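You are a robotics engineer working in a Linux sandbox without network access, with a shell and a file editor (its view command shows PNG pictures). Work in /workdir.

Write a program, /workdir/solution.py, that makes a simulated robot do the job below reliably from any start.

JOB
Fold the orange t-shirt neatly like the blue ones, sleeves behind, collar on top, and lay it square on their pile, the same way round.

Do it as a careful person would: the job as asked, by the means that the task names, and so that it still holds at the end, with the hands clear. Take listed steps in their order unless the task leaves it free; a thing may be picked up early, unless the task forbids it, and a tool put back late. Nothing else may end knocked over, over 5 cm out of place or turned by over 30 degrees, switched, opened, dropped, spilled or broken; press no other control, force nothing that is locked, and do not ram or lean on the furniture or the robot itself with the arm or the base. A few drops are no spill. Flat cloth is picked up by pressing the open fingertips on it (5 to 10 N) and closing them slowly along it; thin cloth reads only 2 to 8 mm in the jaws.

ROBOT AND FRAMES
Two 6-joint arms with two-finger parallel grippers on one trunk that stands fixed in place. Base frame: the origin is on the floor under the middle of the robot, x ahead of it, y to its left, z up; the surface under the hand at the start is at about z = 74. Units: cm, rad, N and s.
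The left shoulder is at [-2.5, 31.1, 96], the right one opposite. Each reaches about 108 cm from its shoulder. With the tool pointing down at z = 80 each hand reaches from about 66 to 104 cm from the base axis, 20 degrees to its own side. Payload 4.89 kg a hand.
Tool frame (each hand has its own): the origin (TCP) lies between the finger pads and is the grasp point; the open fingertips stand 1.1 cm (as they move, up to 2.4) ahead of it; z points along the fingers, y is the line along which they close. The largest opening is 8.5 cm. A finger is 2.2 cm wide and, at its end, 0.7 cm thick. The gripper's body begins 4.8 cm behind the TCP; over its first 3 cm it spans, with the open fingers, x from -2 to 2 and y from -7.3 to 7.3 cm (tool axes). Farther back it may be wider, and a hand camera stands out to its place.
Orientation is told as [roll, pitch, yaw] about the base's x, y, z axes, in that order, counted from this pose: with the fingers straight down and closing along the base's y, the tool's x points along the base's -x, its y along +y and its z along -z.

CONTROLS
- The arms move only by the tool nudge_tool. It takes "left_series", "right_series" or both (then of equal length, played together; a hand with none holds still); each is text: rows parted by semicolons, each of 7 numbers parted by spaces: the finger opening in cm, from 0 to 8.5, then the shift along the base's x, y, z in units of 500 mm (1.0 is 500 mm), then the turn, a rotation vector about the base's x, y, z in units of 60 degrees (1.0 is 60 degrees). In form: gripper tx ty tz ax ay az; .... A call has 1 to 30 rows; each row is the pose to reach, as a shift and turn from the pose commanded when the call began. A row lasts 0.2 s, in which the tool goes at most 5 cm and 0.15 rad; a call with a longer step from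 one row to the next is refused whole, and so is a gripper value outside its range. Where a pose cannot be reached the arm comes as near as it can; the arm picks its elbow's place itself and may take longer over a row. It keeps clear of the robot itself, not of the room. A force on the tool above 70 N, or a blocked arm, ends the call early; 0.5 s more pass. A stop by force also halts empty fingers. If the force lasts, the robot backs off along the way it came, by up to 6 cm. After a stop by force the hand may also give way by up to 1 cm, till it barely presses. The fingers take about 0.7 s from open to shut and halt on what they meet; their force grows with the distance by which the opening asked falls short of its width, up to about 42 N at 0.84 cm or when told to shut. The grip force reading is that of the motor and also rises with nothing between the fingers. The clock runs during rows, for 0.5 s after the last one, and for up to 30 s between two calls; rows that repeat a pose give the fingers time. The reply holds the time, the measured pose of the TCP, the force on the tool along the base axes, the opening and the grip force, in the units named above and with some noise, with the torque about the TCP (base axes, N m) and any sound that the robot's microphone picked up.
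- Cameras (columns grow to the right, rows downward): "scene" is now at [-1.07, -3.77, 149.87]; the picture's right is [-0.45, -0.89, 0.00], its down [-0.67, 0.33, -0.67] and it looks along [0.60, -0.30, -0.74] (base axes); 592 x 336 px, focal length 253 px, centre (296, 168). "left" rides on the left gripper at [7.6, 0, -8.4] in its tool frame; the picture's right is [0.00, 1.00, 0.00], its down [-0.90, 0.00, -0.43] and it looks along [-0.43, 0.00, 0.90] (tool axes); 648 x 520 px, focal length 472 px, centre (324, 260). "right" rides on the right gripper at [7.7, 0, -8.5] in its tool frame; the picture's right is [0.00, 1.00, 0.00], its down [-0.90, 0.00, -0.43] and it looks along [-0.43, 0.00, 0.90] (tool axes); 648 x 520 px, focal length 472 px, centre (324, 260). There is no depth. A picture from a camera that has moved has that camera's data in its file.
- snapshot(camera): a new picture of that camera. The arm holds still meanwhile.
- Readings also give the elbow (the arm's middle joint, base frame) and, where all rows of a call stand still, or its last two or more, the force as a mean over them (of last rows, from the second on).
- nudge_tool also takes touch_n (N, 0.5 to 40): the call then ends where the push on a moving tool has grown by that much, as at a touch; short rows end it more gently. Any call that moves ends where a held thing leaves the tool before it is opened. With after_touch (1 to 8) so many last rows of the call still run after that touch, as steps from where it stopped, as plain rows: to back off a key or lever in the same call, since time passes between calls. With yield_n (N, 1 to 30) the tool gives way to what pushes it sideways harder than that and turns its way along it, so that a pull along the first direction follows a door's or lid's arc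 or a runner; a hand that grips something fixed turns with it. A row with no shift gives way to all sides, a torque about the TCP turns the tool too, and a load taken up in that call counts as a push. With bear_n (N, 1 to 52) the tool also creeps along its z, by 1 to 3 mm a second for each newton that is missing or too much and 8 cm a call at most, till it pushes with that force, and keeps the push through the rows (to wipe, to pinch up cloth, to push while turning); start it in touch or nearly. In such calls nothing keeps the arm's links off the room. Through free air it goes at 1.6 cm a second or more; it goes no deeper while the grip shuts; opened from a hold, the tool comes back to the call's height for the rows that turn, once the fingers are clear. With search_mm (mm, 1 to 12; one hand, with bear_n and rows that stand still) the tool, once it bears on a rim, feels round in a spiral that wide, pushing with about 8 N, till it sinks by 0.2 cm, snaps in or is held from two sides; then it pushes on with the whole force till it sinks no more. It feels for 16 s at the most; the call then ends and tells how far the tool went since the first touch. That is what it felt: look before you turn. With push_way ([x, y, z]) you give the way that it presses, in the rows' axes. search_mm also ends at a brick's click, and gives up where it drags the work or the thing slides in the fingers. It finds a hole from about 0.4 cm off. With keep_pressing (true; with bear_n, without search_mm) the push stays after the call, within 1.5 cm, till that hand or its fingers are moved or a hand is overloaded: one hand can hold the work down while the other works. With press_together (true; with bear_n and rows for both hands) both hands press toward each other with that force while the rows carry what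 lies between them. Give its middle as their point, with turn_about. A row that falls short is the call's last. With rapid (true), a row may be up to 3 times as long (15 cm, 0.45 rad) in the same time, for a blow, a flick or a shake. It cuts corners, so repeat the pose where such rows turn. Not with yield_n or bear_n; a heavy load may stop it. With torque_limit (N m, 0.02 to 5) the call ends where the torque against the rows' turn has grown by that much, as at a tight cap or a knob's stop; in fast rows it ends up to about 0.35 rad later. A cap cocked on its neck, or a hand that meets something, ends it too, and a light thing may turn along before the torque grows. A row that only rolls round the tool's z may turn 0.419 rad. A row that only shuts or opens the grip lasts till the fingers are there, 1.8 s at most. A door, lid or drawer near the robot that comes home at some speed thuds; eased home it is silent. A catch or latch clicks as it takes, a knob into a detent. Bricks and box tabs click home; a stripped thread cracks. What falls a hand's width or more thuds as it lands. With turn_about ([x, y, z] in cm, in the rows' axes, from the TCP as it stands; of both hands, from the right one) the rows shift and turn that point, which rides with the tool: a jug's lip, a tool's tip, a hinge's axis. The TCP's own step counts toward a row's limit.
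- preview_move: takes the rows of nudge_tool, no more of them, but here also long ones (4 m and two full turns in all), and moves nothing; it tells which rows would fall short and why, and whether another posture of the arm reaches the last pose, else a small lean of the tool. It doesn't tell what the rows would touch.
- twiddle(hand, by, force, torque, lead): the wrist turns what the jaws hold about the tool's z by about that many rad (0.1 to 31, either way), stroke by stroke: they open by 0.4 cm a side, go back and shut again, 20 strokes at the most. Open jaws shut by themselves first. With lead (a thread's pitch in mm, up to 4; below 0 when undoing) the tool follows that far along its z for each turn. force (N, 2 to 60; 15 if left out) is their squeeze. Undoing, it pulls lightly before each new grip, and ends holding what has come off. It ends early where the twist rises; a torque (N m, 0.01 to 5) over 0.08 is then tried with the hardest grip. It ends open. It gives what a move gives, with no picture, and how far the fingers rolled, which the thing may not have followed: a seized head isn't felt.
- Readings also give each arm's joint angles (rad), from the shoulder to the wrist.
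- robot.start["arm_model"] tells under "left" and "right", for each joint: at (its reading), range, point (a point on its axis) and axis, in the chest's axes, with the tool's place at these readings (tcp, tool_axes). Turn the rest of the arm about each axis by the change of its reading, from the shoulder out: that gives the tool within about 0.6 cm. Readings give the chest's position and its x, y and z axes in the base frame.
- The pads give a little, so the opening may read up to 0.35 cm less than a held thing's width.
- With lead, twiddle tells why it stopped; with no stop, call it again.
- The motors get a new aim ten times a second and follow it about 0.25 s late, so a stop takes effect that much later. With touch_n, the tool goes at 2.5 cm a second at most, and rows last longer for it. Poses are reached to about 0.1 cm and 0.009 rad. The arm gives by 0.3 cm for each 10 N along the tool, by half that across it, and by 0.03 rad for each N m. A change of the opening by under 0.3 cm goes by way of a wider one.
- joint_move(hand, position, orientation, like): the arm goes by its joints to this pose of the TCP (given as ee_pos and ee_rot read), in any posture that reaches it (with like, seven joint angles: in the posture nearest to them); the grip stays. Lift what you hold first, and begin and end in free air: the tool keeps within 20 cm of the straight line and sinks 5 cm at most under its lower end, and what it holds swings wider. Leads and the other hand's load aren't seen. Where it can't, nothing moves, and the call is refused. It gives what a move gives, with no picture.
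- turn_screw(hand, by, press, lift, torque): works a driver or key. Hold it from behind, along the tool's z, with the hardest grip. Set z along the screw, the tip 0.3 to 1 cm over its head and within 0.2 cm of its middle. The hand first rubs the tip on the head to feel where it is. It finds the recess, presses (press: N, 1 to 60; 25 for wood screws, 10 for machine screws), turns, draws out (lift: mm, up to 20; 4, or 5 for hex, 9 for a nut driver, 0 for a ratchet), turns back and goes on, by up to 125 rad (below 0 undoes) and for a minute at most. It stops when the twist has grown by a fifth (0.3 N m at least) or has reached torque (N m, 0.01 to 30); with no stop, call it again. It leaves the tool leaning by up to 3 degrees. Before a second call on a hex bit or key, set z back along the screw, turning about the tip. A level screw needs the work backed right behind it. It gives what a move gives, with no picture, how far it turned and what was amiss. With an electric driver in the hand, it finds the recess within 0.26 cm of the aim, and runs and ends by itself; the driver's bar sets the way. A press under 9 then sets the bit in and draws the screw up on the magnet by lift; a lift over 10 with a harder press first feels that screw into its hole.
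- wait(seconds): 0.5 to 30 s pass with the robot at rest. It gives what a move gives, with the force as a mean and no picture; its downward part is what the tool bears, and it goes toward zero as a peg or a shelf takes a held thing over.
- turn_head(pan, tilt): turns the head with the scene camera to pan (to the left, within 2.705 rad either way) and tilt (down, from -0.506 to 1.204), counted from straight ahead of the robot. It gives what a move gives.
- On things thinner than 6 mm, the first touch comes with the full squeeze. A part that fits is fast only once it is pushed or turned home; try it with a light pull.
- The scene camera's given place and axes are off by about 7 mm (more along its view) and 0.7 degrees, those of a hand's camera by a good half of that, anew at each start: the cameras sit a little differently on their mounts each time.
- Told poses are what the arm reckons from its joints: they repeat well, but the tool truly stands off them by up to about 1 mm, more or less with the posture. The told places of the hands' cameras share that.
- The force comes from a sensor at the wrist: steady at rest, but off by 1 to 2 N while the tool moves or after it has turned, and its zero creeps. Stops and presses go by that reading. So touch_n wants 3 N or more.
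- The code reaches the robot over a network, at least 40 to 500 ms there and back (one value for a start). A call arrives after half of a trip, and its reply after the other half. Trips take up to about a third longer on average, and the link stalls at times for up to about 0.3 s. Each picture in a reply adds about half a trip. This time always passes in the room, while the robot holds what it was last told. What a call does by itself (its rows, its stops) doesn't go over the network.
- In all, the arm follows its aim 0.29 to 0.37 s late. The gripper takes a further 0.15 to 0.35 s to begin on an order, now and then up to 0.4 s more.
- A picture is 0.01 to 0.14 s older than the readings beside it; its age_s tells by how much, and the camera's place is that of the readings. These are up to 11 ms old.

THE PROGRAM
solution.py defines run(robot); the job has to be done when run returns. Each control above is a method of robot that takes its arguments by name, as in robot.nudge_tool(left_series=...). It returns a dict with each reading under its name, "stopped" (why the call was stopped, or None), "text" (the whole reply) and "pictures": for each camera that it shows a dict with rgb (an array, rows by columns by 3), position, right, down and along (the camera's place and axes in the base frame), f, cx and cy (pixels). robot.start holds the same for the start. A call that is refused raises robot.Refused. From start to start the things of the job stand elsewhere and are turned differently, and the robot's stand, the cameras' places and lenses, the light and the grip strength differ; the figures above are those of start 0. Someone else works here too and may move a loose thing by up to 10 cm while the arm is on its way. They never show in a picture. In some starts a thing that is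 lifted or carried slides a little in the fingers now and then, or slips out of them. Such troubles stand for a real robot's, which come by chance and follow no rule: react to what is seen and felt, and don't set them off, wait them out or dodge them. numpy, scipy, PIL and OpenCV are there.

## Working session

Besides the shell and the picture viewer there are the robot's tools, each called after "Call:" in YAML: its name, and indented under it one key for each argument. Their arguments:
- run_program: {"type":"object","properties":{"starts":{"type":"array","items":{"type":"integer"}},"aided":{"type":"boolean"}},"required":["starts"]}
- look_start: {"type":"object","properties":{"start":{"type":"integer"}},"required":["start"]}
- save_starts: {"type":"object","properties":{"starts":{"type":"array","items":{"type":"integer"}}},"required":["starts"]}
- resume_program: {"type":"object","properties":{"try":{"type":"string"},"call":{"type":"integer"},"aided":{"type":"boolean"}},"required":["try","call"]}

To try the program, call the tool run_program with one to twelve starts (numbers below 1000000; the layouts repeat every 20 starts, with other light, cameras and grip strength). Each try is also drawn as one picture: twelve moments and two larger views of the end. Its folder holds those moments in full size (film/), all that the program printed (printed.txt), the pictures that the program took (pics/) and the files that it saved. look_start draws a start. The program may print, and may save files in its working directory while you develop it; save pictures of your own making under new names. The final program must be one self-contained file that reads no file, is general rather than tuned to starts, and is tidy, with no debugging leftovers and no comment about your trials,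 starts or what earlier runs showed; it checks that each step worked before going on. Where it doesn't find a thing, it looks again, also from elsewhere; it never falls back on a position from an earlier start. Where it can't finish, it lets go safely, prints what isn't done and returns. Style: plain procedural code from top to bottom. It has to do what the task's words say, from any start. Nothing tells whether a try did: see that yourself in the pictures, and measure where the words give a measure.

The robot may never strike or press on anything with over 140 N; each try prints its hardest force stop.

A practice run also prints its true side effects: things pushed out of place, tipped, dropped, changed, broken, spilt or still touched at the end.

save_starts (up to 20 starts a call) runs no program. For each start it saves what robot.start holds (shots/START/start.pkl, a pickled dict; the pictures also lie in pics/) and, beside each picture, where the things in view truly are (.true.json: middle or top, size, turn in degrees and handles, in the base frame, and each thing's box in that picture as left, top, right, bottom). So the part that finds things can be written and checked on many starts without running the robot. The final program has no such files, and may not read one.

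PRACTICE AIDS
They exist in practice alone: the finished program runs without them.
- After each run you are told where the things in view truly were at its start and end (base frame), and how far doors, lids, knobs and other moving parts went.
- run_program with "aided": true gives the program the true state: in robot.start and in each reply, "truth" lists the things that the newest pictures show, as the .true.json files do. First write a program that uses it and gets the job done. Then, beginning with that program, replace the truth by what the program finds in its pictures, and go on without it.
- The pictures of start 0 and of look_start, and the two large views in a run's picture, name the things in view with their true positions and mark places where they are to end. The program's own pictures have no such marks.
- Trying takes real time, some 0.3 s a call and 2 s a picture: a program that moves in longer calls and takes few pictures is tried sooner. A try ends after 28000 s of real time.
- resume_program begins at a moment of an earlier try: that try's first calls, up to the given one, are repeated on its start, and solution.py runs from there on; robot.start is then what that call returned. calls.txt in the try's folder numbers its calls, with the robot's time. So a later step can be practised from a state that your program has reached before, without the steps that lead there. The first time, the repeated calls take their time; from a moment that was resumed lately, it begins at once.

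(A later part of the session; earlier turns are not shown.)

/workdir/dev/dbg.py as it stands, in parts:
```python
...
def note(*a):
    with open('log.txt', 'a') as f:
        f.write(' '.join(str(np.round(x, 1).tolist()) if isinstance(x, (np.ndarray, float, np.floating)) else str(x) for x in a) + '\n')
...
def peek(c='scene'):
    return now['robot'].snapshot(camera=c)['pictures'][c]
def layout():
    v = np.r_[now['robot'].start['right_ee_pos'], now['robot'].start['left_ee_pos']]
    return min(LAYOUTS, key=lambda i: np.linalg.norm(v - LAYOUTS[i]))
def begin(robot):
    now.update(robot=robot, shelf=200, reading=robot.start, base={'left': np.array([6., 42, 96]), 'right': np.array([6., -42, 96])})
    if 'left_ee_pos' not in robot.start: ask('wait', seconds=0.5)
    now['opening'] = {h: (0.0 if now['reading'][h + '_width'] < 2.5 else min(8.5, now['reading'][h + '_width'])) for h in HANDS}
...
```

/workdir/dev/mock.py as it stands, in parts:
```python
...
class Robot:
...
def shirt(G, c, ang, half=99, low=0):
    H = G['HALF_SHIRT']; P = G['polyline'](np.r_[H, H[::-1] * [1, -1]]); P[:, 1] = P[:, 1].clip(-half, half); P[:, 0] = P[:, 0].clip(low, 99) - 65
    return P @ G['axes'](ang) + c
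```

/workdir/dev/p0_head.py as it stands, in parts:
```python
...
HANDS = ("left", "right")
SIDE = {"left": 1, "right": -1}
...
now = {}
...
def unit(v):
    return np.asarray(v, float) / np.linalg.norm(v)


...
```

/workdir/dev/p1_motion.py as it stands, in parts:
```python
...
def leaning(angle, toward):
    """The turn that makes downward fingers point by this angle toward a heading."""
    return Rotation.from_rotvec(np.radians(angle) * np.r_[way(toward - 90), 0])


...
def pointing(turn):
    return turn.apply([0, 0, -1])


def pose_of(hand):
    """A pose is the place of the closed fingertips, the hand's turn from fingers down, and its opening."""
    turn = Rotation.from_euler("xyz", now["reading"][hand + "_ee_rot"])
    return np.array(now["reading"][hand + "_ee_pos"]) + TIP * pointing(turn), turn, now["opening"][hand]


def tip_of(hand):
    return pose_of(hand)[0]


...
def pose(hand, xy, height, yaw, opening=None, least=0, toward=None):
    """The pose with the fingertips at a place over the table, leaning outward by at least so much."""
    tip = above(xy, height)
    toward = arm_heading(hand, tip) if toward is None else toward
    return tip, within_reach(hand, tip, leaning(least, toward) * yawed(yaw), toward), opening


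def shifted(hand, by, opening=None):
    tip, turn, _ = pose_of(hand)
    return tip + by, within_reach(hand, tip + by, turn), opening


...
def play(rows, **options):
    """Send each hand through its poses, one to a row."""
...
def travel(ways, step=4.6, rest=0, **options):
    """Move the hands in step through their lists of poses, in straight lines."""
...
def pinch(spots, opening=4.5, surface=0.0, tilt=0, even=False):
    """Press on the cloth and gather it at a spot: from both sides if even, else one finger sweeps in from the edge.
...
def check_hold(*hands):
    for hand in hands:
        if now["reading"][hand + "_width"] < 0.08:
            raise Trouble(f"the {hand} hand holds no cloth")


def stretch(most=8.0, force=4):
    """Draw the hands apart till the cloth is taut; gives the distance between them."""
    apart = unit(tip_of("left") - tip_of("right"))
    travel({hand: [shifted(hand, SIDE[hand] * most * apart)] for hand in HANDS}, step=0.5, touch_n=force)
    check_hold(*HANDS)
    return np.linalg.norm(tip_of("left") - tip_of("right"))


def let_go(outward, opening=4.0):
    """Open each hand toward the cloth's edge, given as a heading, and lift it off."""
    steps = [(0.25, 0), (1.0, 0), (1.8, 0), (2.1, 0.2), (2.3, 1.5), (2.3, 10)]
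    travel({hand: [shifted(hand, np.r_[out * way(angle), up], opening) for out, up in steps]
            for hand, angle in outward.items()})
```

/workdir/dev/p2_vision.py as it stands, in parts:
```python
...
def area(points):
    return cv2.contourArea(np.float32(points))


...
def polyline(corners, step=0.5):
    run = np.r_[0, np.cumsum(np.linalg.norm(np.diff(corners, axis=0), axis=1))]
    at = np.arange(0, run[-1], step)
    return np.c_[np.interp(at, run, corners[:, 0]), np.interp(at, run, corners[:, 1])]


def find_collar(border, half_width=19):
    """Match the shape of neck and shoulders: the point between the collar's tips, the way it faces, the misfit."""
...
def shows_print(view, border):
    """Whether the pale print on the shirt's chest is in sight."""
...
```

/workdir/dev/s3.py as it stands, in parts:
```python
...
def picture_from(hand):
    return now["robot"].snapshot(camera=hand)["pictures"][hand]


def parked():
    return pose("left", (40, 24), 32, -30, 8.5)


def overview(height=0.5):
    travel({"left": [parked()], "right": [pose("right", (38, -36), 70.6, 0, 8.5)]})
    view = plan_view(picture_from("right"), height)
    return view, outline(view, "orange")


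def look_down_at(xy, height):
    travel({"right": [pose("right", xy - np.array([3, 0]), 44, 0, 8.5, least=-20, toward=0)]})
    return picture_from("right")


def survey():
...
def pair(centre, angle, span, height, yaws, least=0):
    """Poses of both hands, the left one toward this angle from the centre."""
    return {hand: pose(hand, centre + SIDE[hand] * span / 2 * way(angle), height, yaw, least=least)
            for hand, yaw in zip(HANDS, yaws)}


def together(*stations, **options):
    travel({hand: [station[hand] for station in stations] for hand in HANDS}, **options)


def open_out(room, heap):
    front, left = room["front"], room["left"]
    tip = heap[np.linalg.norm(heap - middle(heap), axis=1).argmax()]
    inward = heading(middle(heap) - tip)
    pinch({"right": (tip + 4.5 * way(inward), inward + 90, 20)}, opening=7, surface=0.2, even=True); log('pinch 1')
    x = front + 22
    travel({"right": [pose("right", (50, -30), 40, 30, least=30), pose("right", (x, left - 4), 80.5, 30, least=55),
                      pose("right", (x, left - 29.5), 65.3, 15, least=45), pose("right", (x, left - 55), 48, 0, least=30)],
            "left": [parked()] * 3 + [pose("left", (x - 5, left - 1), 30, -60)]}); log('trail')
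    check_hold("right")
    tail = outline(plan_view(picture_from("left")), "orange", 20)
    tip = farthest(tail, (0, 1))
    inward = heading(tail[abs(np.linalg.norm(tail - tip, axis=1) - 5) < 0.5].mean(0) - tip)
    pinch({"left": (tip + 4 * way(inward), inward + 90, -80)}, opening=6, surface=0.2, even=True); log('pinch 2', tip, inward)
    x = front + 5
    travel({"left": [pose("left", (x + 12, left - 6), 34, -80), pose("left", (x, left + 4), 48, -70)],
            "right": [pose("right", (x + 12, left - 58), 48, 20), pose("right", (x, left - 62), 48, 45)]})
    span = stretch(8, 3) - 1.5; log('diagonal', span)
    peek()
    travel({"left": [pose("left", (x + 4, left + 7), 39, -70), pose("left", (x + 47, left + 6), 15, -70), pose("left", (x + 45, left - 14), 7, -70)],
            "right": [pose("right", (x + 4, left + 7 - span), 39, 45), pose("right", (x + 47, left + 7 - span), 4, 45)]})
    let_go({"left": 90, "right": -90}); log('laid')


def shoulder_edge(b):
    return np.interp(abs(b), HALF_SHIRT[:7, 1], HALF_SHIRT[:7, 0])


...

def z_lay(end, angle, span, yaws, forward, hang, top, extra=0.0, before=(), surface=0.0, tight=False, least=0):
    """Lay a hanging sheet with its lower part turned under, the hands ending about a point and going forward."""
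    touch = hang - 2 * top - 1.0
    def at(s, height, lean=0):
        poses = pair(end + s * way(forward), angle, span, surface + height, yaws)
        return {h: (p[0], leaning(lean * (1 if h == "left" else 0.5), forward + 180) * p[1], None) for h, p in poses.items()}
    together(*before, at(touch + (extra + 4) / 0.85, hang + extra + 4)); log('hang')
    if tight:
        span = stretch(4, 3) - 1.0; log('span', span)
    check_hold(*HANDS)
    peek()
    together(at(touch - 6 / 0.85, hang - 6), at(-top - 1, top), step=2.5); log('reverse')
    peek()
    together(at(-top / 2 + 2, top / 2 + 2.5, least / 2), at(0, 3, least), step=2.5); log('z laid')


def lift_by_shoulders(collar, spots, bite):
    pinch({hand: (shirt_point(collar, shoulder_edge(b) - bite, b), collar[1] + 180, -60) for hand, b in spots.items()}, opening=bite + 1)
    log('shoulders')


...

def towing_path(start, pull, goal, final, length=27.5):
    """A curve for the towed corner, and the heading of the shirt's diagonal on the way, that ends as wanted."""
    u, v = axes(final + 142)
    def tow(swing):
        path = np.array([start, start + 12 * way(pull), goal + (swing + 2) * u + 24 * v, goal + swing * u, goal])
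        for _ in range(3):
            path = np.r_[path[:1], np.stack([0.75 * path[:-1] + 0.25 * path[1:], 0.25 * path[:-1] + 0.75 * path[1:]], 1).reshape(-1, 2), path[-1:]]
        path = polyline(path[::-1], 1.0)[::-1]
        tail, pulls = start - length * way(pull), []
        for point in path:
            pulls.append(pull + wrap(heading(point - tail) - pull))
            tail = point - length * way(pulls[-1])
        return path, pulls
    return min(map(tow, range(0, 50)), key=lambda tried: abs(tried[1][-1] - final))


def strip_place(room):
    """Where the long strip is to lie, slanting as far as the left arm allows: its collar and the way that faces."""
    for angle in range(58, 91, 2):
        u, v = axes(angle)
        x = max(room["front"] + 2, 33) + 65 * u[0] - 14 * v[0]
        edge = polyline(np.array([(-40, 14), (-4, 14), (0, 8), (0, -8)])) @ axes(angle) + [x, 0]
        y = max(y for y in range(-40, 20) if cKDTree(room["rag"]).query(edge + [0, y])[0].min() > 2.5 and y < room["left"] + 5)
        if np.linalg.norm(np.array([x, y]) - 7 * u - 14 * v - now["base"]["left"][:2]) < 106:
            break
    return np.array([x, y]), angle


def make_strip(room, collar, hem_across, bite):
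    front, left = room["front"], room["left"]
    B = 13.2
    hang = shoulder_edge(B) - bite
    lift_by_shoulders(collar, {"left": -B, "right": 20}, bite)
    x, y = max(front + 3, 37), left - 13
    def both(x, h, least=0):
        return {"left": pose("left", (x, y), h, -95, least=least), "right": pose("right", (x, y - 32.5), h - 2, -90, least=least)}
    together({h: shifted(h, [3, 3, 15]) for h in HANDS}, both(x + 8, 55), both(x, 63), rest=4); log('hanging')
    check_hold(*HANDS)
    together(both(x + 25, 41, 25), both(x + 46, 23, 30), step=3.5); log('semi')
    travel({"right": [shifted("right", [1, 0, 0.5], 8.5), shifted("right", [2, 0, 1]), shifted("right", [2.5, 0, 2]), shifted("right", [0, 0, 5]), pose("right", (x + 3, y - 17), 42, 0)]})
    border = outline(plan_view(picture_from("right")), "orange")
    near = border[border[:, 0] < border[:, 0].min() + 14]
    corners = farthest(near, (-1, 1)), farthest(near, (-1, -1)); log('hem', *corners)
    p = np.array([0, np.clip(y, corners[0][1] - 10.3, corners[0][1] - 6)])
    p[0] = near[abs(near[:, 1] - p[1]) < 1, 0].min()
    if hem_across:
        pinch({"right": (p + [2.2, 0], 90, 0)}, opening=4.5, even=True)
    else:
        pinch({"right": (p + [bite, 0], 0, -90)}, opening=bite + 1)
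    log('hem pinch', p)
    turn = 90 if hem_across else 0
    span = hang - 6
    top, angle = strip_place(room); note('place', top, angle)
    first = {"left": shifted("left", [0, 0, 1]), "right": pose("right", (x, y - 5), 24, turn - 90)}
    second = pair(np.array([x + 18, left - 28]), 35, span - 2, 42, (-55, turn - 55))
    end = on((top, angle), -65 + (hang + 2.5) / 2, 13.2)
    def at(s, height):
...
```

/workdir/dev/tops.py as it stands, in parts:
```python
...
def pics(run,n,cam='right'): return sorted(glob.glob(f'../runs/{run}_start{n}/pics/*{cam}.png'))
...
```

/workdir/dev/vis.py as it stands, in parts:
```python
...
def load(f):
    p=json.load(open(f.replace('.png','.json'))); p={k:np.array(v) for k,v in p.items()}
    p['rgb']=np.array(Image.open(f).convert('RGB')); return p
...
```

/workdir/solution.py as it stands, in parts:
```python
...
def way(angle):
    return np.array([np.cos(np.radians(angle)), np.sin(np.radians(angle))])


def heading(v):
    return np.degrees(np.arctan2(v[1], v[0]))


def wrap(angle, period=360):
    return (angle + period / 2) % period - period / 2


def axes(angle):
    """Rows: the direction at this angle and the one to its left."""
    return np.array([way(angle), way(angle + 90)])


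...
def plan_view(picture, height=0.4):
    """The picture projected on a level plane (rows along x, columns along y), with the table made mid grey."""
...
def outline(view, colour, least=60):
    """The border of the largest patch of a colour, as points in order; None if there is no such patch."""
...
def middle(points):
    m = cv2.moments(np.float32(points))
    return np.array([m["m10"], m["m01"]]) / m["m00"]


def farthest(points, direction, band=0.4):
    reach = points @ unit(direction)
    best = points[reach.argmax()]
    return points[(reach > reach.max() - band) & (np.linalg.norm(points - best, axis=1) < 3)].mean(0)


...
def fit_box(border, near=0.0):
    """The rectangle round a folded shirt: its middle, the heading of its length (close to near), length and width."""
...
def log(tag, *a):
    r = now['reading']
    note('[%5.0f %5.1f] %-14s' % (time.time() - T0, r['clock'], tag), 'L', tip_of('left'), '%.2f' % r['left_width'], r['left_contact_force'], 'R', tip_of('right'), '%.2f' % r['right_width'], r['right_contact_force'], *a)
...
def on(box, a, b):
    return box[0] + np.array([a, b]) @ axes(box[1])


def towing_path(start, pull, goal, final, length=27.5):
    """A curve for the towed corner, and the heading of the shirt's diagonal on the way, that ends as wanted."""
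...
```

View /tmp/a.png

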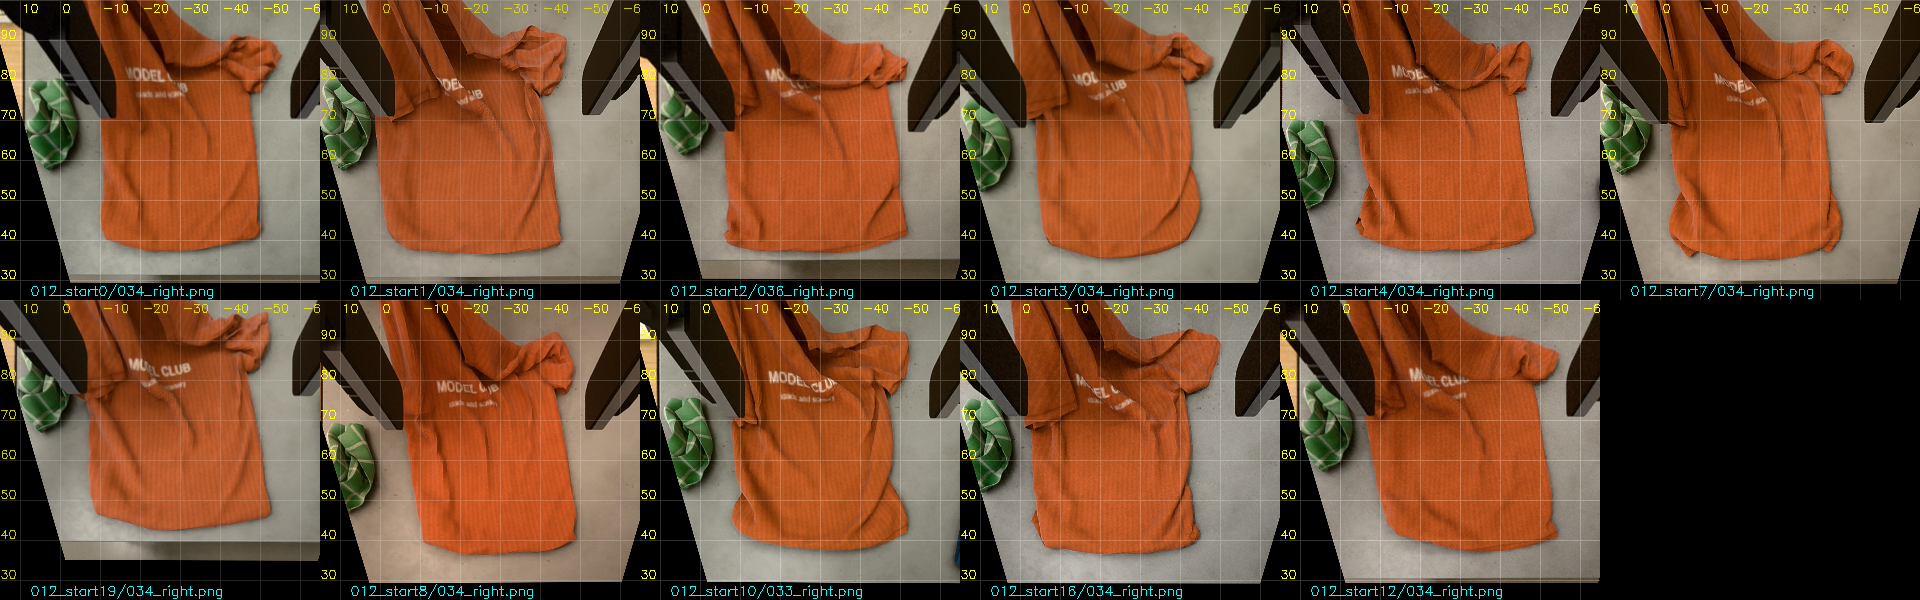

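View /tmp/b.png

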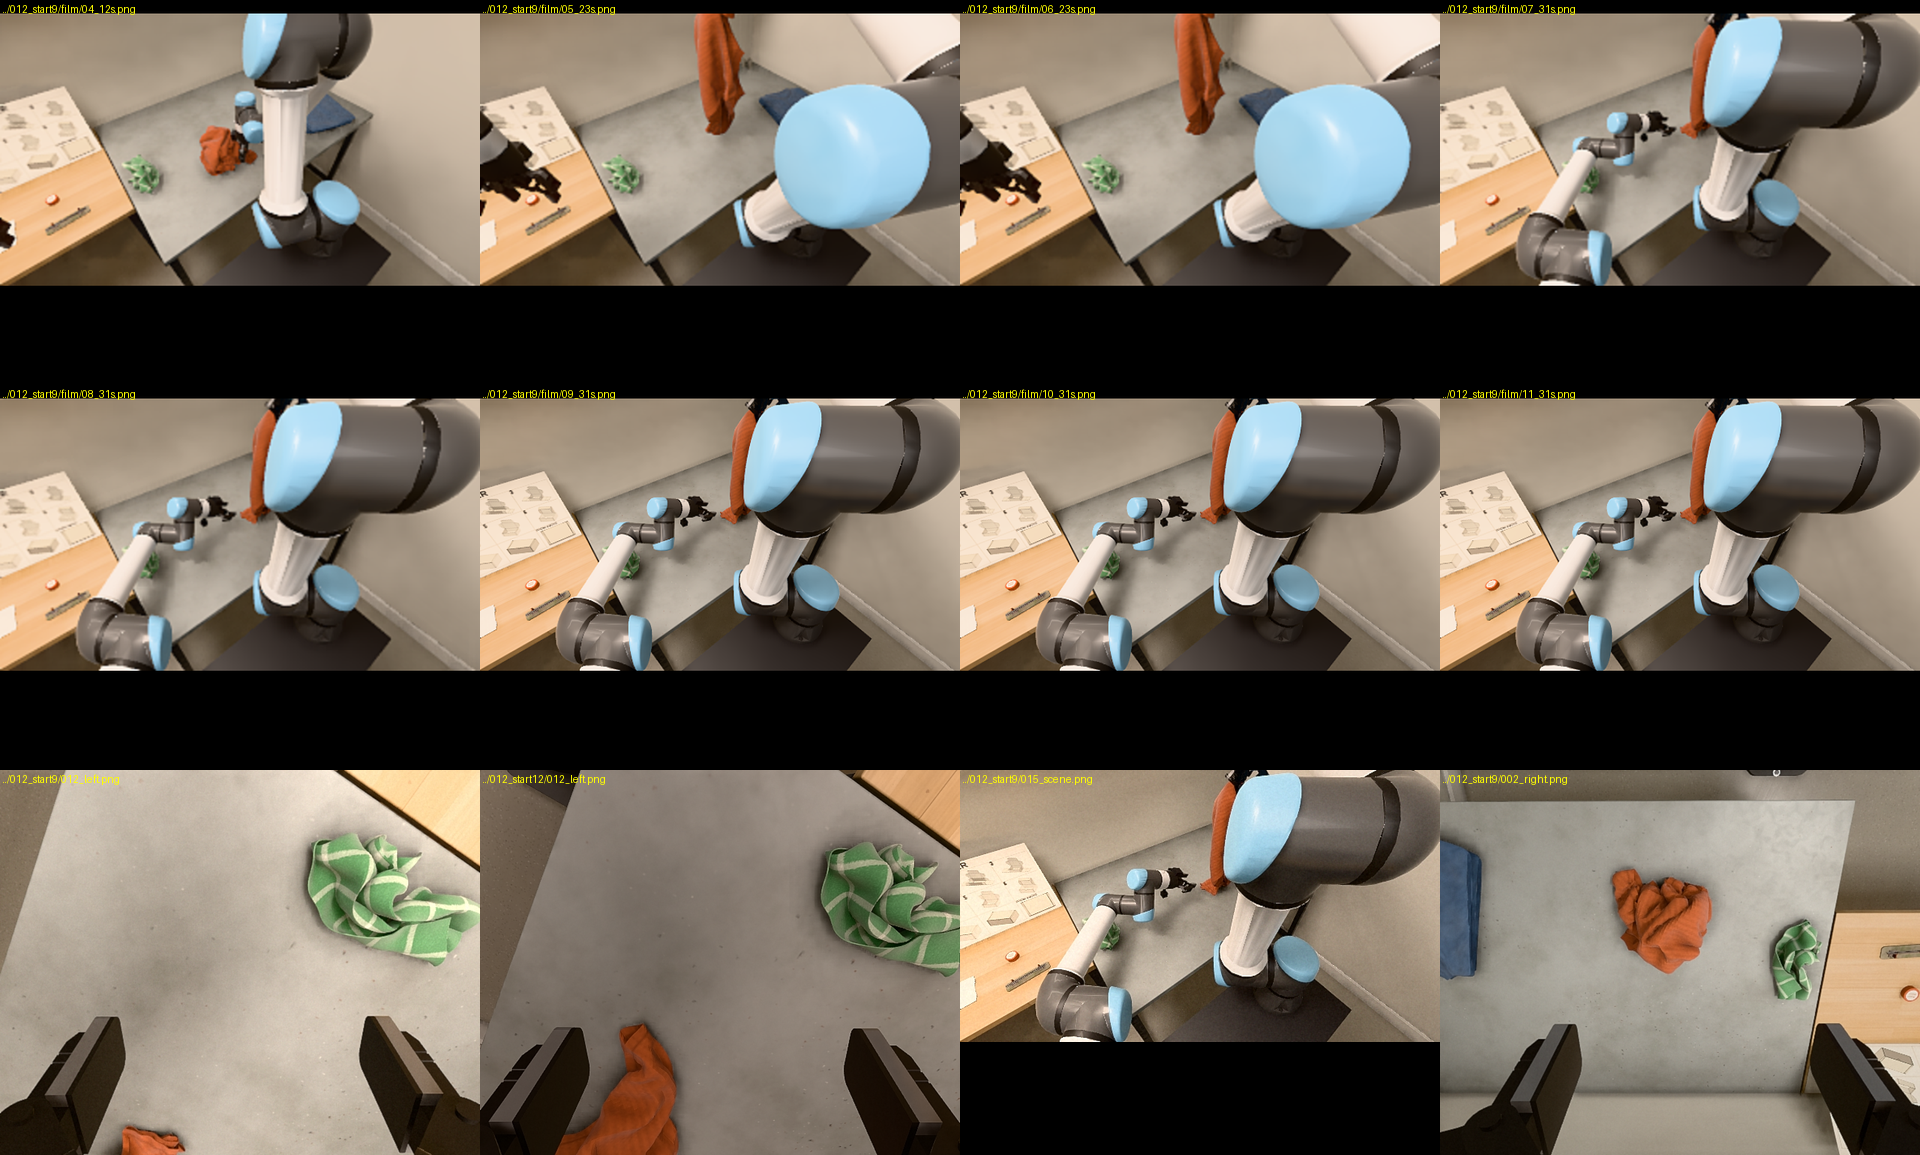

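```bash
cd /workdir/dev; cat > fit1.py <<'E'
from tops import *
import re,ast
H={}; exec(open('../runs/012_start0/solution.py').read(),H); globals().update({k:H[k] for k in 'way axes heading wrap on towing_path plan_view outline fit_box farthest polyline unit middle'.split()})
data=[]
for n in (0,1,2,3,4,7):
    t=open(f'../runs/012_start{n}/log.txt').read()
    b=outline(plan_view(load(pics('012',n)[6]),1.5),'orange'); box=fit_box(b,60)
    goal=fit_box(outline(plan_view(load(pics('012',n)[2]),3),'blue'))
    pull=box[1]-142; spot=farthest(b,way(box[1]-135))-5*way(pull)
    target=on(goal,-goal[2]/2,-goal[3]/2)-4.5*way(goal[1]-142)
    path,pulls=towing_path(spot,pull,target,goal[1]-142)
    P=[np.array(ast.literal_eval(m))[:2] for m in re.findall(r'towing.*R (\[[^]]*\])',t)]
    obs=[]
    def fold(b,ang,p):
        for _ in range(3):
            q=farthest(b,way(ang+135)); loc=(b-q)@axes(ang).T; s=loc[(loc[:,1]<-2.5)&(loc[:,1]>-17)&(abs(loc[:,0])<9)]
            ang-=np.degrees(np.arctan(np.polyfit(s[:,1],s[:,0],1)[0]))
        return ang,q
    f0=fold(b,box[1],spot)[0]
    for p,f in zip(P,pics('012',n,'left')[-4:]):
        i=np.linalg.norm(path-p,axis=1).argmin(); bb=outline(plan_view(load(f),5),'orange'); a,q=fold(bb,pulls[i]+142-5,p); obs.append((i,a))
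    e=outline(plan_view(load(pics('012',n)[7]),5),'orange'); eb=fit_box(e,goal[1]-10); fe,q=fold(e,goal[1]-10,0)
    c=farthest(e,way(fe-135))
    print(n,'start',round(box[1],1),round(f0,1),'model',[round(pulls[i]+142) for i,a in obs],'seen',[round(a) for i,a in obs],'end fold',round(fe,1),'flanks',round(eb[1],1),'grip->mid',round(heading(target-middle(e))+142,1),round(np.linalg.norm(target-middle(e)),1),'(start',round(heading(spot-middle(b))+142,1),round(np.linalg.norm(spot-middle(b)),1),') corner',np.round((c-target)@axes(fe).T,1))
    data.append((path,f0,obs,fe,heading(spot-middle(b))+142,heading(target-middle(e))+142))
from scipy.optimize import least_squares
def sim(path,a0,L,d):
    tail=path[0]-L*way(a0+d); out=[]
    for p in path:
        a=heading(p-tail); tail=p-L*way(a); out.append(wrap(a-d))
    return np.array(out)
r=least_squares(lambda x:[sim(p,f0,*x)[i]-a for p,f0,obs,*_ in data for i,a in obs],[22,-142]); print(r.x,r.fun.reshape(-1,4).round())
r=least_squares(lambda x:[sim(p,m0,x[0],-142)[-1]-m1 for p,f0,obs,fe,m0,m1 in data],[22]); print(r.x,r.fun.round(1))
r=least_squares(lambda x:[sim(p,m0,*x)[-1]-m1 for p,f0,obs,fe,m0,m1 in data],[22,-142]); print(r.x,r.fun.round(1))
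E
python3 fit1.py; for n in 4 8 10 16 19; do grep -e span  ../runs/012_start$n/log.txt | cut -c14-; done
```

```text
0 start 61.8 57.5 model [72, 55, 27, 9] seen [55, 36, 9, -5] end fold -6.9 flanks -0.1 grip->mid -3.3 17.3 (start 57.1 16.0 ) corner [-1.8 -2.1]
1 start 61.5 56.3 model [72, 50, 22, 4] seen [44, 21, -2, -13] end fold -14.3 flanks 0.4 grip->mid 0.4 18.8 (start 67.0 17.2 ) corner [-2.  -1.3]
2 start 65.0 60.2 model [70, 42, 14, -4] seen [40, 14, -9, 60] end fold -25.9 flanks -5.4 grip->mid -18.3 16.7 (start 58.6 16.9 ) corner [-3.3 -3.1]
3 start 60.7 54.4 model [65, 41, 13, -4] seen [37, 16, -5, -23] end fold -24.9 flanks -12.1 grip->mid -11.2 18.5 (start 61.6 17.1 ) corner [-2.5 -2.3]
4 start 55.7 59.8 model [42, 45, 28, 10] seen [27, 30, 19, 1] end fold -0.6 flanks 4.7 grip->mid 3.7 19.2 (start 56.9 17.2 ) corner [-1.8 -1.8]
7 start 57.8 60.4 model [65, 37, 9, -9] seen [37, 14, -14, -30] end fold -33.9 flanks -26.2 grip->mid -21.5 18.3 (start 62.9 17.2 ) corner [-2.7 -2.8]
[ 46.96162301 -90.26301269] [[-12.  -8.   1.   1.]
 [  0.   7.  12.   8.]
 [ -1.   8.  13. -71.]
 [ -2.   2.   5.   8.]
 [ 11.  -2.  -7.  -3.]
 [  0.   6.  17.  17.]]
[22.05264826] [ 3.5 -5.4  3.  -3.   0.5  1.6]
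[  24.07659466 -137.89893525] [ 3.1 -5.2  3.2 -2.9 -0.6  2.1]
 span           L [63.7, 0.5, 127.0] 0.24 [-1.4, -2.3, 0.2] R [31.9, -50.1, 126.7] 0.40 [1.4, 2.3, -0.2] 58.8
 span           L [63.7, 0.4, 127.0] 0.29 [-2.1, -2.5, -0.1] R [31.7, -50.3, 126.7] 0.53 [1.6, 2.8, -0.5] 58.9
 span           L [63.1, -6.4, 126.8] 0.29 [-1.3, -2.3, -0.6] R [32.5, -55.2, 126.7] 0.44 [1.9, 2.3, -0.3] 56.6
 span           L [63.4, -0.8, 127.0] 0.28 [-1.6, -1.7, -0.6] R [32.1, -51.0, 126.7] 0.40 [0.7, 2.5, -1.6] 58.2
 span           L [65.0, -5.6, 127.0] 0.19 [-1.2, -2.2, -0.4] R [40.4, -60.7, 126.7] 0.29 [1.3, 2.4, 0.0] 59.3
```

```bash
cd /workdir/dev; python3 - <<'E'
s=open('s3.py').read()
s=s[:s.index('def z_lay(')]+s[s.index('def lift_by_shoulders'):s.index('def towing_path')]
s=s.replace('tip + 4.5 * way(inward), inward + 90, 20)','tip + 3.5 * way(inward), inward + 90, 20)').replace("    peek()\n","")
s+='''def strip_place(room):
    """Where the long strip is to lie, slanting as far as the left arm allows: its collar and the way that faces."""
    for angle in range(52, 91, 2):
        u, v = axes(angle)
        x = max(room["front"] + 2, 33) + 65 * u[0] - 14 * v[0]
        edge = polyline(np.array([(-40, 14), (-3, 14), (0, 8), (0, -8)])) @ axes(angle) + [x, 0]
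        y = max(y for y in np.arange(-40, room["left"] + 3, 0.5) if cKDTree(room["rag"]).query(edge + [0, y])[0].min() > 2.5)
        if np.linalg.norm(np.array([x, y]) - 6 * u - 14 * v - now["base"]["left"][:2]) < 106.5:
            break
    return np.array([x, y]), angle


def make_strip(room, collar, B, roll, top, bias, drop):
    front, left = room["front"], room["left"]
    bite = 3.0
    hang = shoulder_edge(B) - bite
    lift_by_shoulders(collar, {"left": -B, "right": 20}, bite)
    x, y = max(front + 3, 37), left - 15
    def both(x, h, least=0):
        return {"left": pose("left", (x, y), h, -90 + bias, least=least), "right": pose("right", (x, y - 19.7 - B), h - drop, -90, least=least)}
    together({h: shifted(h, [3, 3, 15]) for h in HANDS}, both(x + 8, 55), both(x, 64), rest=4); log('hanging')
    check_hold(*HANDS)
    together(both(x + 25, 42, 25), both(x + 46, 24, 30), step=3.5); log('semi')
    travel({"right": [shifted("right", [1, 0, 0.5], 8.5), shifted("right", [2, 0, 1]), shifted("right", [2.5, 0, 2]), shifted("right", [0, 0, 5]), pose("right", (x + 3, y - 15), 42, 0)]})
    border = outline(plan_view(picture_from("right")), "orange")
    near = border[border[:, 0] < border[:, 0].min() + 12]
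    p = np.array([0, (near[:, 1].min() + near[:, 1].max()) / 2 + B + 0.5]); log('hem', near[:, 1].min(), near[:, 1].max())
    p[0] = near[abs(near[:, 1] - p[1]) < 1, 0].min()
    pinch({"right": (p + [2.8, 0], 90, 0)}, opening=5, even=True); log('hem pinch', p)
    span = hang - 4
    end, angle = strip_place(room); note('place', end, angle)
    first = {"left": pose("left", (x + 38, y), 38, -90 + bias, least=30), "right": pose("right", (x + 4, y - 14), 14, 10)}
    second = pair(np.array([x + 18, left - 28]), 40, span - 3, 42, (-50, 40))
    end = on((end, angle), -65 + (hang + 2.8) / 2, B + 1)
    def at(s, height, slack=0, roll=0):
        poses = pair(end + s * way(angle + 90), angle, span - slack, height, (angle - 90, angle))
        p = poses["left"]
        poses["left"] = (p[0], leaning(roll, angle - 90) * p[1], None)
        return poses
    together(first, second, at(3.5, 52))
    span = stretch(4, 3.5); log('span', span)
    span = np.clip(span, hang - 0.5, hang + 2.5)
    together(at(2.3 - top, top + 4.2), at(-top - 1.2, top), step=2.5); log('reverse'); peek('right')
    together(at(-10.5, 15, 1, roll / 2), at(0, 2.5, 3, roll), step=2.5); log('z laid')
    steps = {"left": [(0.1, 0), (0.3, 0), (1.0, -0.5), (2, -1), (3.5, -1), (4.5, 0), (4.5, 10)],
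             "right": [(0.1, 0), (0.2, 0), (0.3, 0), (0.4, 0), (1.0, 0.5), (2, 2), (2, 10)]}
    travel({h: [shifted(h, np.r_[SIDE[h] * out * way(angle), up], 4) for out, up in steps[h]] for h in HANDS})
    return angle


def tuck(room, box, border, back, H, direct):
    angle = box[1]
    u, v = axes(angle)
    local = (border - box[0]) @ axes(angle).T
    a = box[2] / 2 - 36.7
    sides = {h: SIDE[h] * (SIDE[h] * local[abs(local[:, 0] - a) < 1.5, 1]).max() for h in HANDS}
    inset, yaw = 2.3, angle - 90
    pinch({h: (on(box, a, sides[h] - SIDE[h] * inset), angle, yaw) for h in HANDS}, opening=6, surface=0.4, even=True)
    log('fold pinch')
    centre, span = on(box, a, (sides["left"] + sides["right"]) / 2), sides["left"] - sides["right"] - 2 * inset + 0.5
    def at(s, h):
        return pair(centre - s * u, angle + 90, span, h, (yaw, yaw))
    def clear(p):
        return p[0] > 39 + max(0, -50 - p[1]) * 0.3 and np.linalg.norm(p[:2] - now["base"]["left"][:2]) < 107
    end = 64.5 - back - H
    while not clear(at(end, 2.5)["left"][0]):
        end, back = end - 1, back + 1
    note('back', back, 'end', end)
    together(at(-back / 2 + 4, H - 2), at(-back, H), at(end - 13, min(H, 18)), at(end - 4.5, 10), at(end, 2.5), step=3); log('tucked')
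    travel({h: [shifted(h, np.r_[-out * u, 0] - up * pointing(pose_of(h)[1]), 4.5) for out, up in [(0.2, 0), (0.5, 0), (1, 0), (1.5, 0.2), (1.5, 2), (1.5, 10)]] for h in HANDS[:2 - direct]})
    return centre + (15 - end) * u, angle


def towing_path(start, pull, goal, final, length=22.0):
    """A curve for the towed corner, and the heading of the shirt's diagonal on the way, that ends as wanted."""
    def tow(swing):
        bend = goal + swing * way(max(final + 143, 0))
        path = np.array([start, start + 6 * way(pull), bend + 20 * unit(start - bend), bend, goal])
        for _ in range(3):
            path = np.r_[path[:1], np.stack([0.75 * path[:-1] + 0.25 * path[1:], 0.25 * path[:-1] + 0.75 * path[1:]], 1).reshape(-1, 2), path[-1:]]
        path = polyline(path[::-1], 1.0)[::-1]
        tail, pulls = start - length * way(pull), []
        for point in path:
            pulls.append(pull + wrap(heading(point - tail) - pull))
            tail = point - length * way(pulls[-1])
        return path, pulls
    return min(map(tow, range(1, 55)), key=lambda tried: abs(tried[1][-1] - final))


def tow(room, box, border, height, direct):
    goal = fit_box(room["pile"]); note('goal', *goal)
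    pull = box[1] - 143
    travel({"left": [pose("left", (room["front"] + 26, room["left"] - 22), 54, -80, 8.5, least=20, toward=-90)]}); peek('left')
    if not direct:
        spot = farthest(border, way(box[1] - 135)) - 4.5 * way(pull)
        pinch({"right": (spot, pull + 180, pull + 90)}, opening=6, surface=0.7, tilt=12); log('corner')
    spot = tip_of("right")[:2]
    target = goal[0] + 19 * way(goal[1] - 143)
    path, pulls = towing_path(spot, pull, target, goal[1] - 143); note('path', path[::10], np.array(pulls[::-10]))
    poses = [pose("right", p, min(height, 6 + np.linalg.norm(p - target) / 12), a + (53 + min(3 * i, 15) if direct else 90)) for i, (p, a) in enumerate(zip(path[::-3][::-1], pulls[::-3][::-1]))]
    for part in (poses[:-8], poses[-8:-3], poses[-3:]):
        travel({"right": part}, step=3.5); peek('left'); log('towing')
    let_go({"right": goal[1] - (165 if direct else 143)}, 5)
    return goal


def adjust(goal, box, how):
    shift, turn = goal[0] - box[0], np.radians(goal[1] - box[1])
    need = 90 * abs(turn) / 11
    shift = shift * max(1, need / np.linalg.norm(shift))
    angle = heading(shift)
    u, v = axes(angle)
    line = -v * 90 * turn / np.linalg.norm(shift) + np.outer(np.arange(-30, 30, 0.1), u)
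    inset = {1: 2.5, 2: 6, 3: -0.8}[how]
    depth = (np.array(box[2:]) / 2 - abs(line @ axes(box[1]).T)).min(1)
    line = line[depth >= min(inset, depth.max())]
    r = line[0] if how == 3 else line[-1]
    move = shift + turn * np.array([-r[1], r[0]])
    local = r @ axes(box[1]).T
    edge = box[1] + (90 if box[2] / 2 - abs(local[0]) < box[3] / 2 - abs(local[1]) else 0)
    note('adjust', how, 'error', (goal[0] - box[0]) @ axes(box[1]).T, np.degrees(turn), 'at', local, 'move', move @ axes(box[1]).T)
    spot = box[0] + r
    yaw = wrap(edge + 90 + 45, 180) - 45
    if how == 1:
        pinch({"right": (spot, edge, yaw)}, opening=4.5, surface=4.4, even=True); log('pinched')
        travel({"right": [shifted("right", np.r_[move / 3, 1.5]), shifted("right", np.r_[move * 1.0 + 0.3 * u, 1.5])]}, step=1)
        travel({"right": [shifted("right", [0, 0, z], 4) for z in (0.1, 0.2, 0.3, 0.4, 2, 10)]})
    elif how == 2:
        travel({"right": [pose("right", spot, 14, yaw, 6), pose("right", spot, 5.5, yaw)]})
        travel({"right": [shifted("right", [0, 0, -2])]}, step=0.2, touch_n=3); log('touch')
        tip, t, _ = pose_of("right")
        play({"right": [(tip + np.r_[move * k, 0], t, 6) for k in np.linspace(0.1, 1, 8)]}, bear_n=3); log('slid')
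        travel({"right": [shifted("right", [0, 0, 10])]})
    else:
        travel({"right": [pose("right", spot - 1.5 * u, 14, yaw, 5), pose("right", spot - 1.5 * u, 3.9, yaw)]})
        travel({"right": [pose("right", spot + move + 0.7 * u, 3.9, yaw)]}, step=0.8); log('pushed')
        travel({"right": [shifted("right", np.r_[-1.5 * u, 0.3]), shifted("right", np.r_[-2 * u, 10])]})


def trial(n):
    B, roll, top, bias, drop, back, H, height, direct, how = v = {
        0: (11, 0, 25, -25, 4, 35, 20, 8, 1, 1), 5: (11, 40, 25, -25, 4, 35, 18, 8, 1, 2), 6: (11, 0, 24.3, -25, 2, 33, 17, 7, 1, 3),
        9: (11.6, 40, 25, -10, 4, 35, 20, 8, 1, 1), 10: (11, 40, 25, -25, 2, 35, 20, 7, 1, 3), 11: (11.6, 40, 25, -25, 4, 30, 18, 8, 0, 2),
        13: (11, 0, 25, -10, 4, 35, 20, 7, 1, 2), 14: (11.6, 40, 24.3, -25, 2, 28, 18, 8, 1, 3), 15: (11, 40, 25, -40, 4, 35, 20, 8, 0, 1),
        17: (11.6, 0, 24.3, -40, 4, 28, 16, 7, 1, 1), 18: (11, 40, 25.5, -10, 2, 32, 20, 7, 0, 3), 19: (11.6, 40, 25, -25, 4, 36, 20, 8, 1, 2)}[n]
    note(n, *v)
    room, heap = survey(); log('survey', room['front'], room['left'])
    open_out(room, heap)
    view, border = overview()
    collar = find_collar(border); log('collar', *collar, area(border), shows_print(view, border))
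    if collar[2] > 0.55:
        return
    angle = make_strip(room, collar, B, roll, top, bias, drop)
    view, border = overview(1.0)
    box = fit_box(border, angle); log('strip', *box)
    if box[3] > 36 or box[2] < 55: return
    centre, angle = tuck(room, box, border, back, H, direct)
    if direct:
        travel({"left": [pose("left", centre + [-10, 22], 25, -60, 8.5), pose("left", centre + [-8, 14], 48, -60, 8.5)]})
        border = outline(plan_view(picture_from("left"), 2), "orange")
    else:
        travel({"left": [parked()]})
        border = outline(plan_view(look_down_at(centre, 2), 2), "orange")
        travel({"right": [pose("right", centre + [5, -22], 20, 0)]})
    box = fit_box(border, angle); log('package', *box)
    if box[2] > 46 or box[3] > 40: return
    goal = tow(room, box, border, height, direct)
    for k in range(3):
        border = outline(plan_view(look_down_at(goal[0] + [3, 0], 5), 5.3), "orange")
        box = fit_box(border, goal[1]); log('end', *box)
        if k < 2:
            adjust(goal, box, how)


def run(robot):
    begin(robot)
    try:
        trial(layout())
    except Exception as e:
        import traceback
        note(traceback.format_exc()[-900:]); log('trouble'); peek()
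'''
open('s4.py','w').write(s)
E
cat p0_head.py p1_motion.py p2_vision.py dbg.py s4.py > ../solution.py
cat > m1.py <<'E'
from mock import *
import os,glob
for n in (0,9,19,5,6):
    G={}; exec(open('../solution.py').read(),G); G['note']=lambda *a: print(*[np.round(x,1).tolist() if isinstance(x,(np.ndarray,float)) else x for x in a if not isinstance(x,list)])
    G['peek']=lambda *a:None
    r=sorted(glob.glob('../runs/010_start%d/pics/*right.png'%n))
    pics=[r[1],r[2],'../runs/005_start1/pics/008_left.png',shirt(G,(58,-48),-140),shirt(G,(105,-30),2)]
    sp=G['strip_place']
    def place(room):
        c,a=sp(room); g=G['fit_box'](room['pile']); pics.extend([shirt(G,c,a,14),shirt(G,c-10*G['way'](a),a,14,29)]+[shirt(G,g[0]+[19,k],g[1]-4*k,14,29) for k in (1,-2,0)]); return c,a
    G['strip_place']=place
    G['run'](Robot(n,pics,G))
E
python3 m1.py | grep -e REACH -e place -e back -e path -e adjust -e rror -e tucked -e reverse
```

```text
place [79.7, -12.0] 58
[    1  86.4] reverse        L [89.5, -23.1, 99.0] 0.50 R [58.2, -73.3, 99.0] 0.50
back 35 end 9.5
[    1 113.4] tucked         L [44.9, -45.0, 76.5] 0.50 R [65.4, -57.8, 76.5] 0.50
path [[65.4, -57.9], [64.6, -67.8], [62.1, -77.5], [59.9, -87.3], [57.3, -96.9], [49.4, -102.5], [39.6, -104.2]] [-133.9, -115.6, -100.4, -97.3, -94.3, -88.6, -85.1]
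adjust 1 error [-1.1, 0.2] 4.0 at [-15.2, 9.5] move [-1.7, -0.8]
adjust 1 error [0.3, 7.0] -7.9 at [-1.3, 11.3] move [1.9, 7.2]
place [73.3, -18.0] 68
[    1  87.4] reverse        L [84.3, -27.3, 99.0] 0.50 R [62.2, -81.9, 99.0] 0.50
back 35 end 9.5
[    1 114.6] tucked         L [44.8, -56.5, 76.5] 0.50 R [67.1, -65.5, 76.5] 0.50
path [[67.2, -65.7], [70.4, -75.1], [74.4, -84.3], [78.2, -93.6], [78.6, -102.7], [69.2, -105.9], [59.3, -106.4], [49.3, -106.4], [39.3, -106.4]] [-158.6, -147.1, -130.5, -108.5, -83.9, -69.6, -70.5, -72.7, -75.0]
adjust 1 error [0.6, -7.8] 4.1 at [0.1, -11.2] move [1.4, -7.8]
adjust 1 error [-1.0, -1.1] -8.0 at [1.6, -11.3] move [-2.6, -1.3]
place [81.0, -8.0] 66
[    1  86.2] reverse        L [91.6, -17.6, 99.0] 0.50 R [67.7, -71.4, 99.0] 0.50
back 36 end 8.5
[    1 113.2] tucked         L [51.6, -44.6, 76.5] 0.50 R [73.6, -54.4, 76.5] 0.50
path [[73.8, -55.2], [73.9, -65.1], [72.3, -74.9], [71.2, -84.8], [64.1, -91.3], [54.2, -92.5]] [-138.5, -120.1, -99.0, -89.4, -86.0, -78.6]
adjust 2 error [-0.9, -1.3] 4.2 at [-10.5, -7.9] move [-0.3, -2.1]
adjust 2 error [-0.1, 5.5] -7.9 at [-2.4, 7.8] move [1.0, 5.9]
place [84.3, -2.0] 52
[    1  85.0] reverse        L [92.9, -14.0, 99.0] 0.50 R [56.4, -60.7, 99.0] 0.50
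back 35 end 11.5
[    1 111.6] tucked         L [44.9, -32.8, 76.5] 0.50 R [63.9, -47.6, 76.5] 0.50
path [[63.9, -48.0], [66.9, -57.1], [72.0, -65.7], [73.0, -74.8], [63.7, -77.9], [53.7, -78.2], [43.7, -78.2]] [-153.3, -139.4, -119.8, -96.0, -74.1, -76.9, -87.9]
adjust 2 error [-0.0, -5.9] 4.1 at [-1.1, -7.8] move [0.5, -6.0]
adjust 2 error [-1.0, 0.9] -8.0 at [-11.7, -1.8] move [-1.2, 2.5]
place [84.1, -5.0] 58
[    1  85.4] reverse        L [93.5, -15.5, 98.3] 0.50 R [61.9, -66.1, 98.3] 0.50
back 33 end 14.5
[    1 112.2] tucked         L [46.6, -42.2, 76.5] 0.50 R [67.1, -55.0, 76.5] 0.50
path [[67.1, -55.5], [70.6, -64.6], [76.5, -72.7], [81.4, -81.4], [75.5, -87.7], [65.6, -88.7], [55.6, -88.7], [45.6, -88.7]] [-153.9, -140.1, -120.9, -96.9, -71.8, -68.3, -74.6, -84.6]
adjust 3 error [0.1, -6.2] 4.1 at [-1.4, 14.6] move [-0.9, -6.3]
adjust 3 error [-0.9, 0.6] -8.0 at [3.1, -14.7] move [-3.0, 0.2]
```

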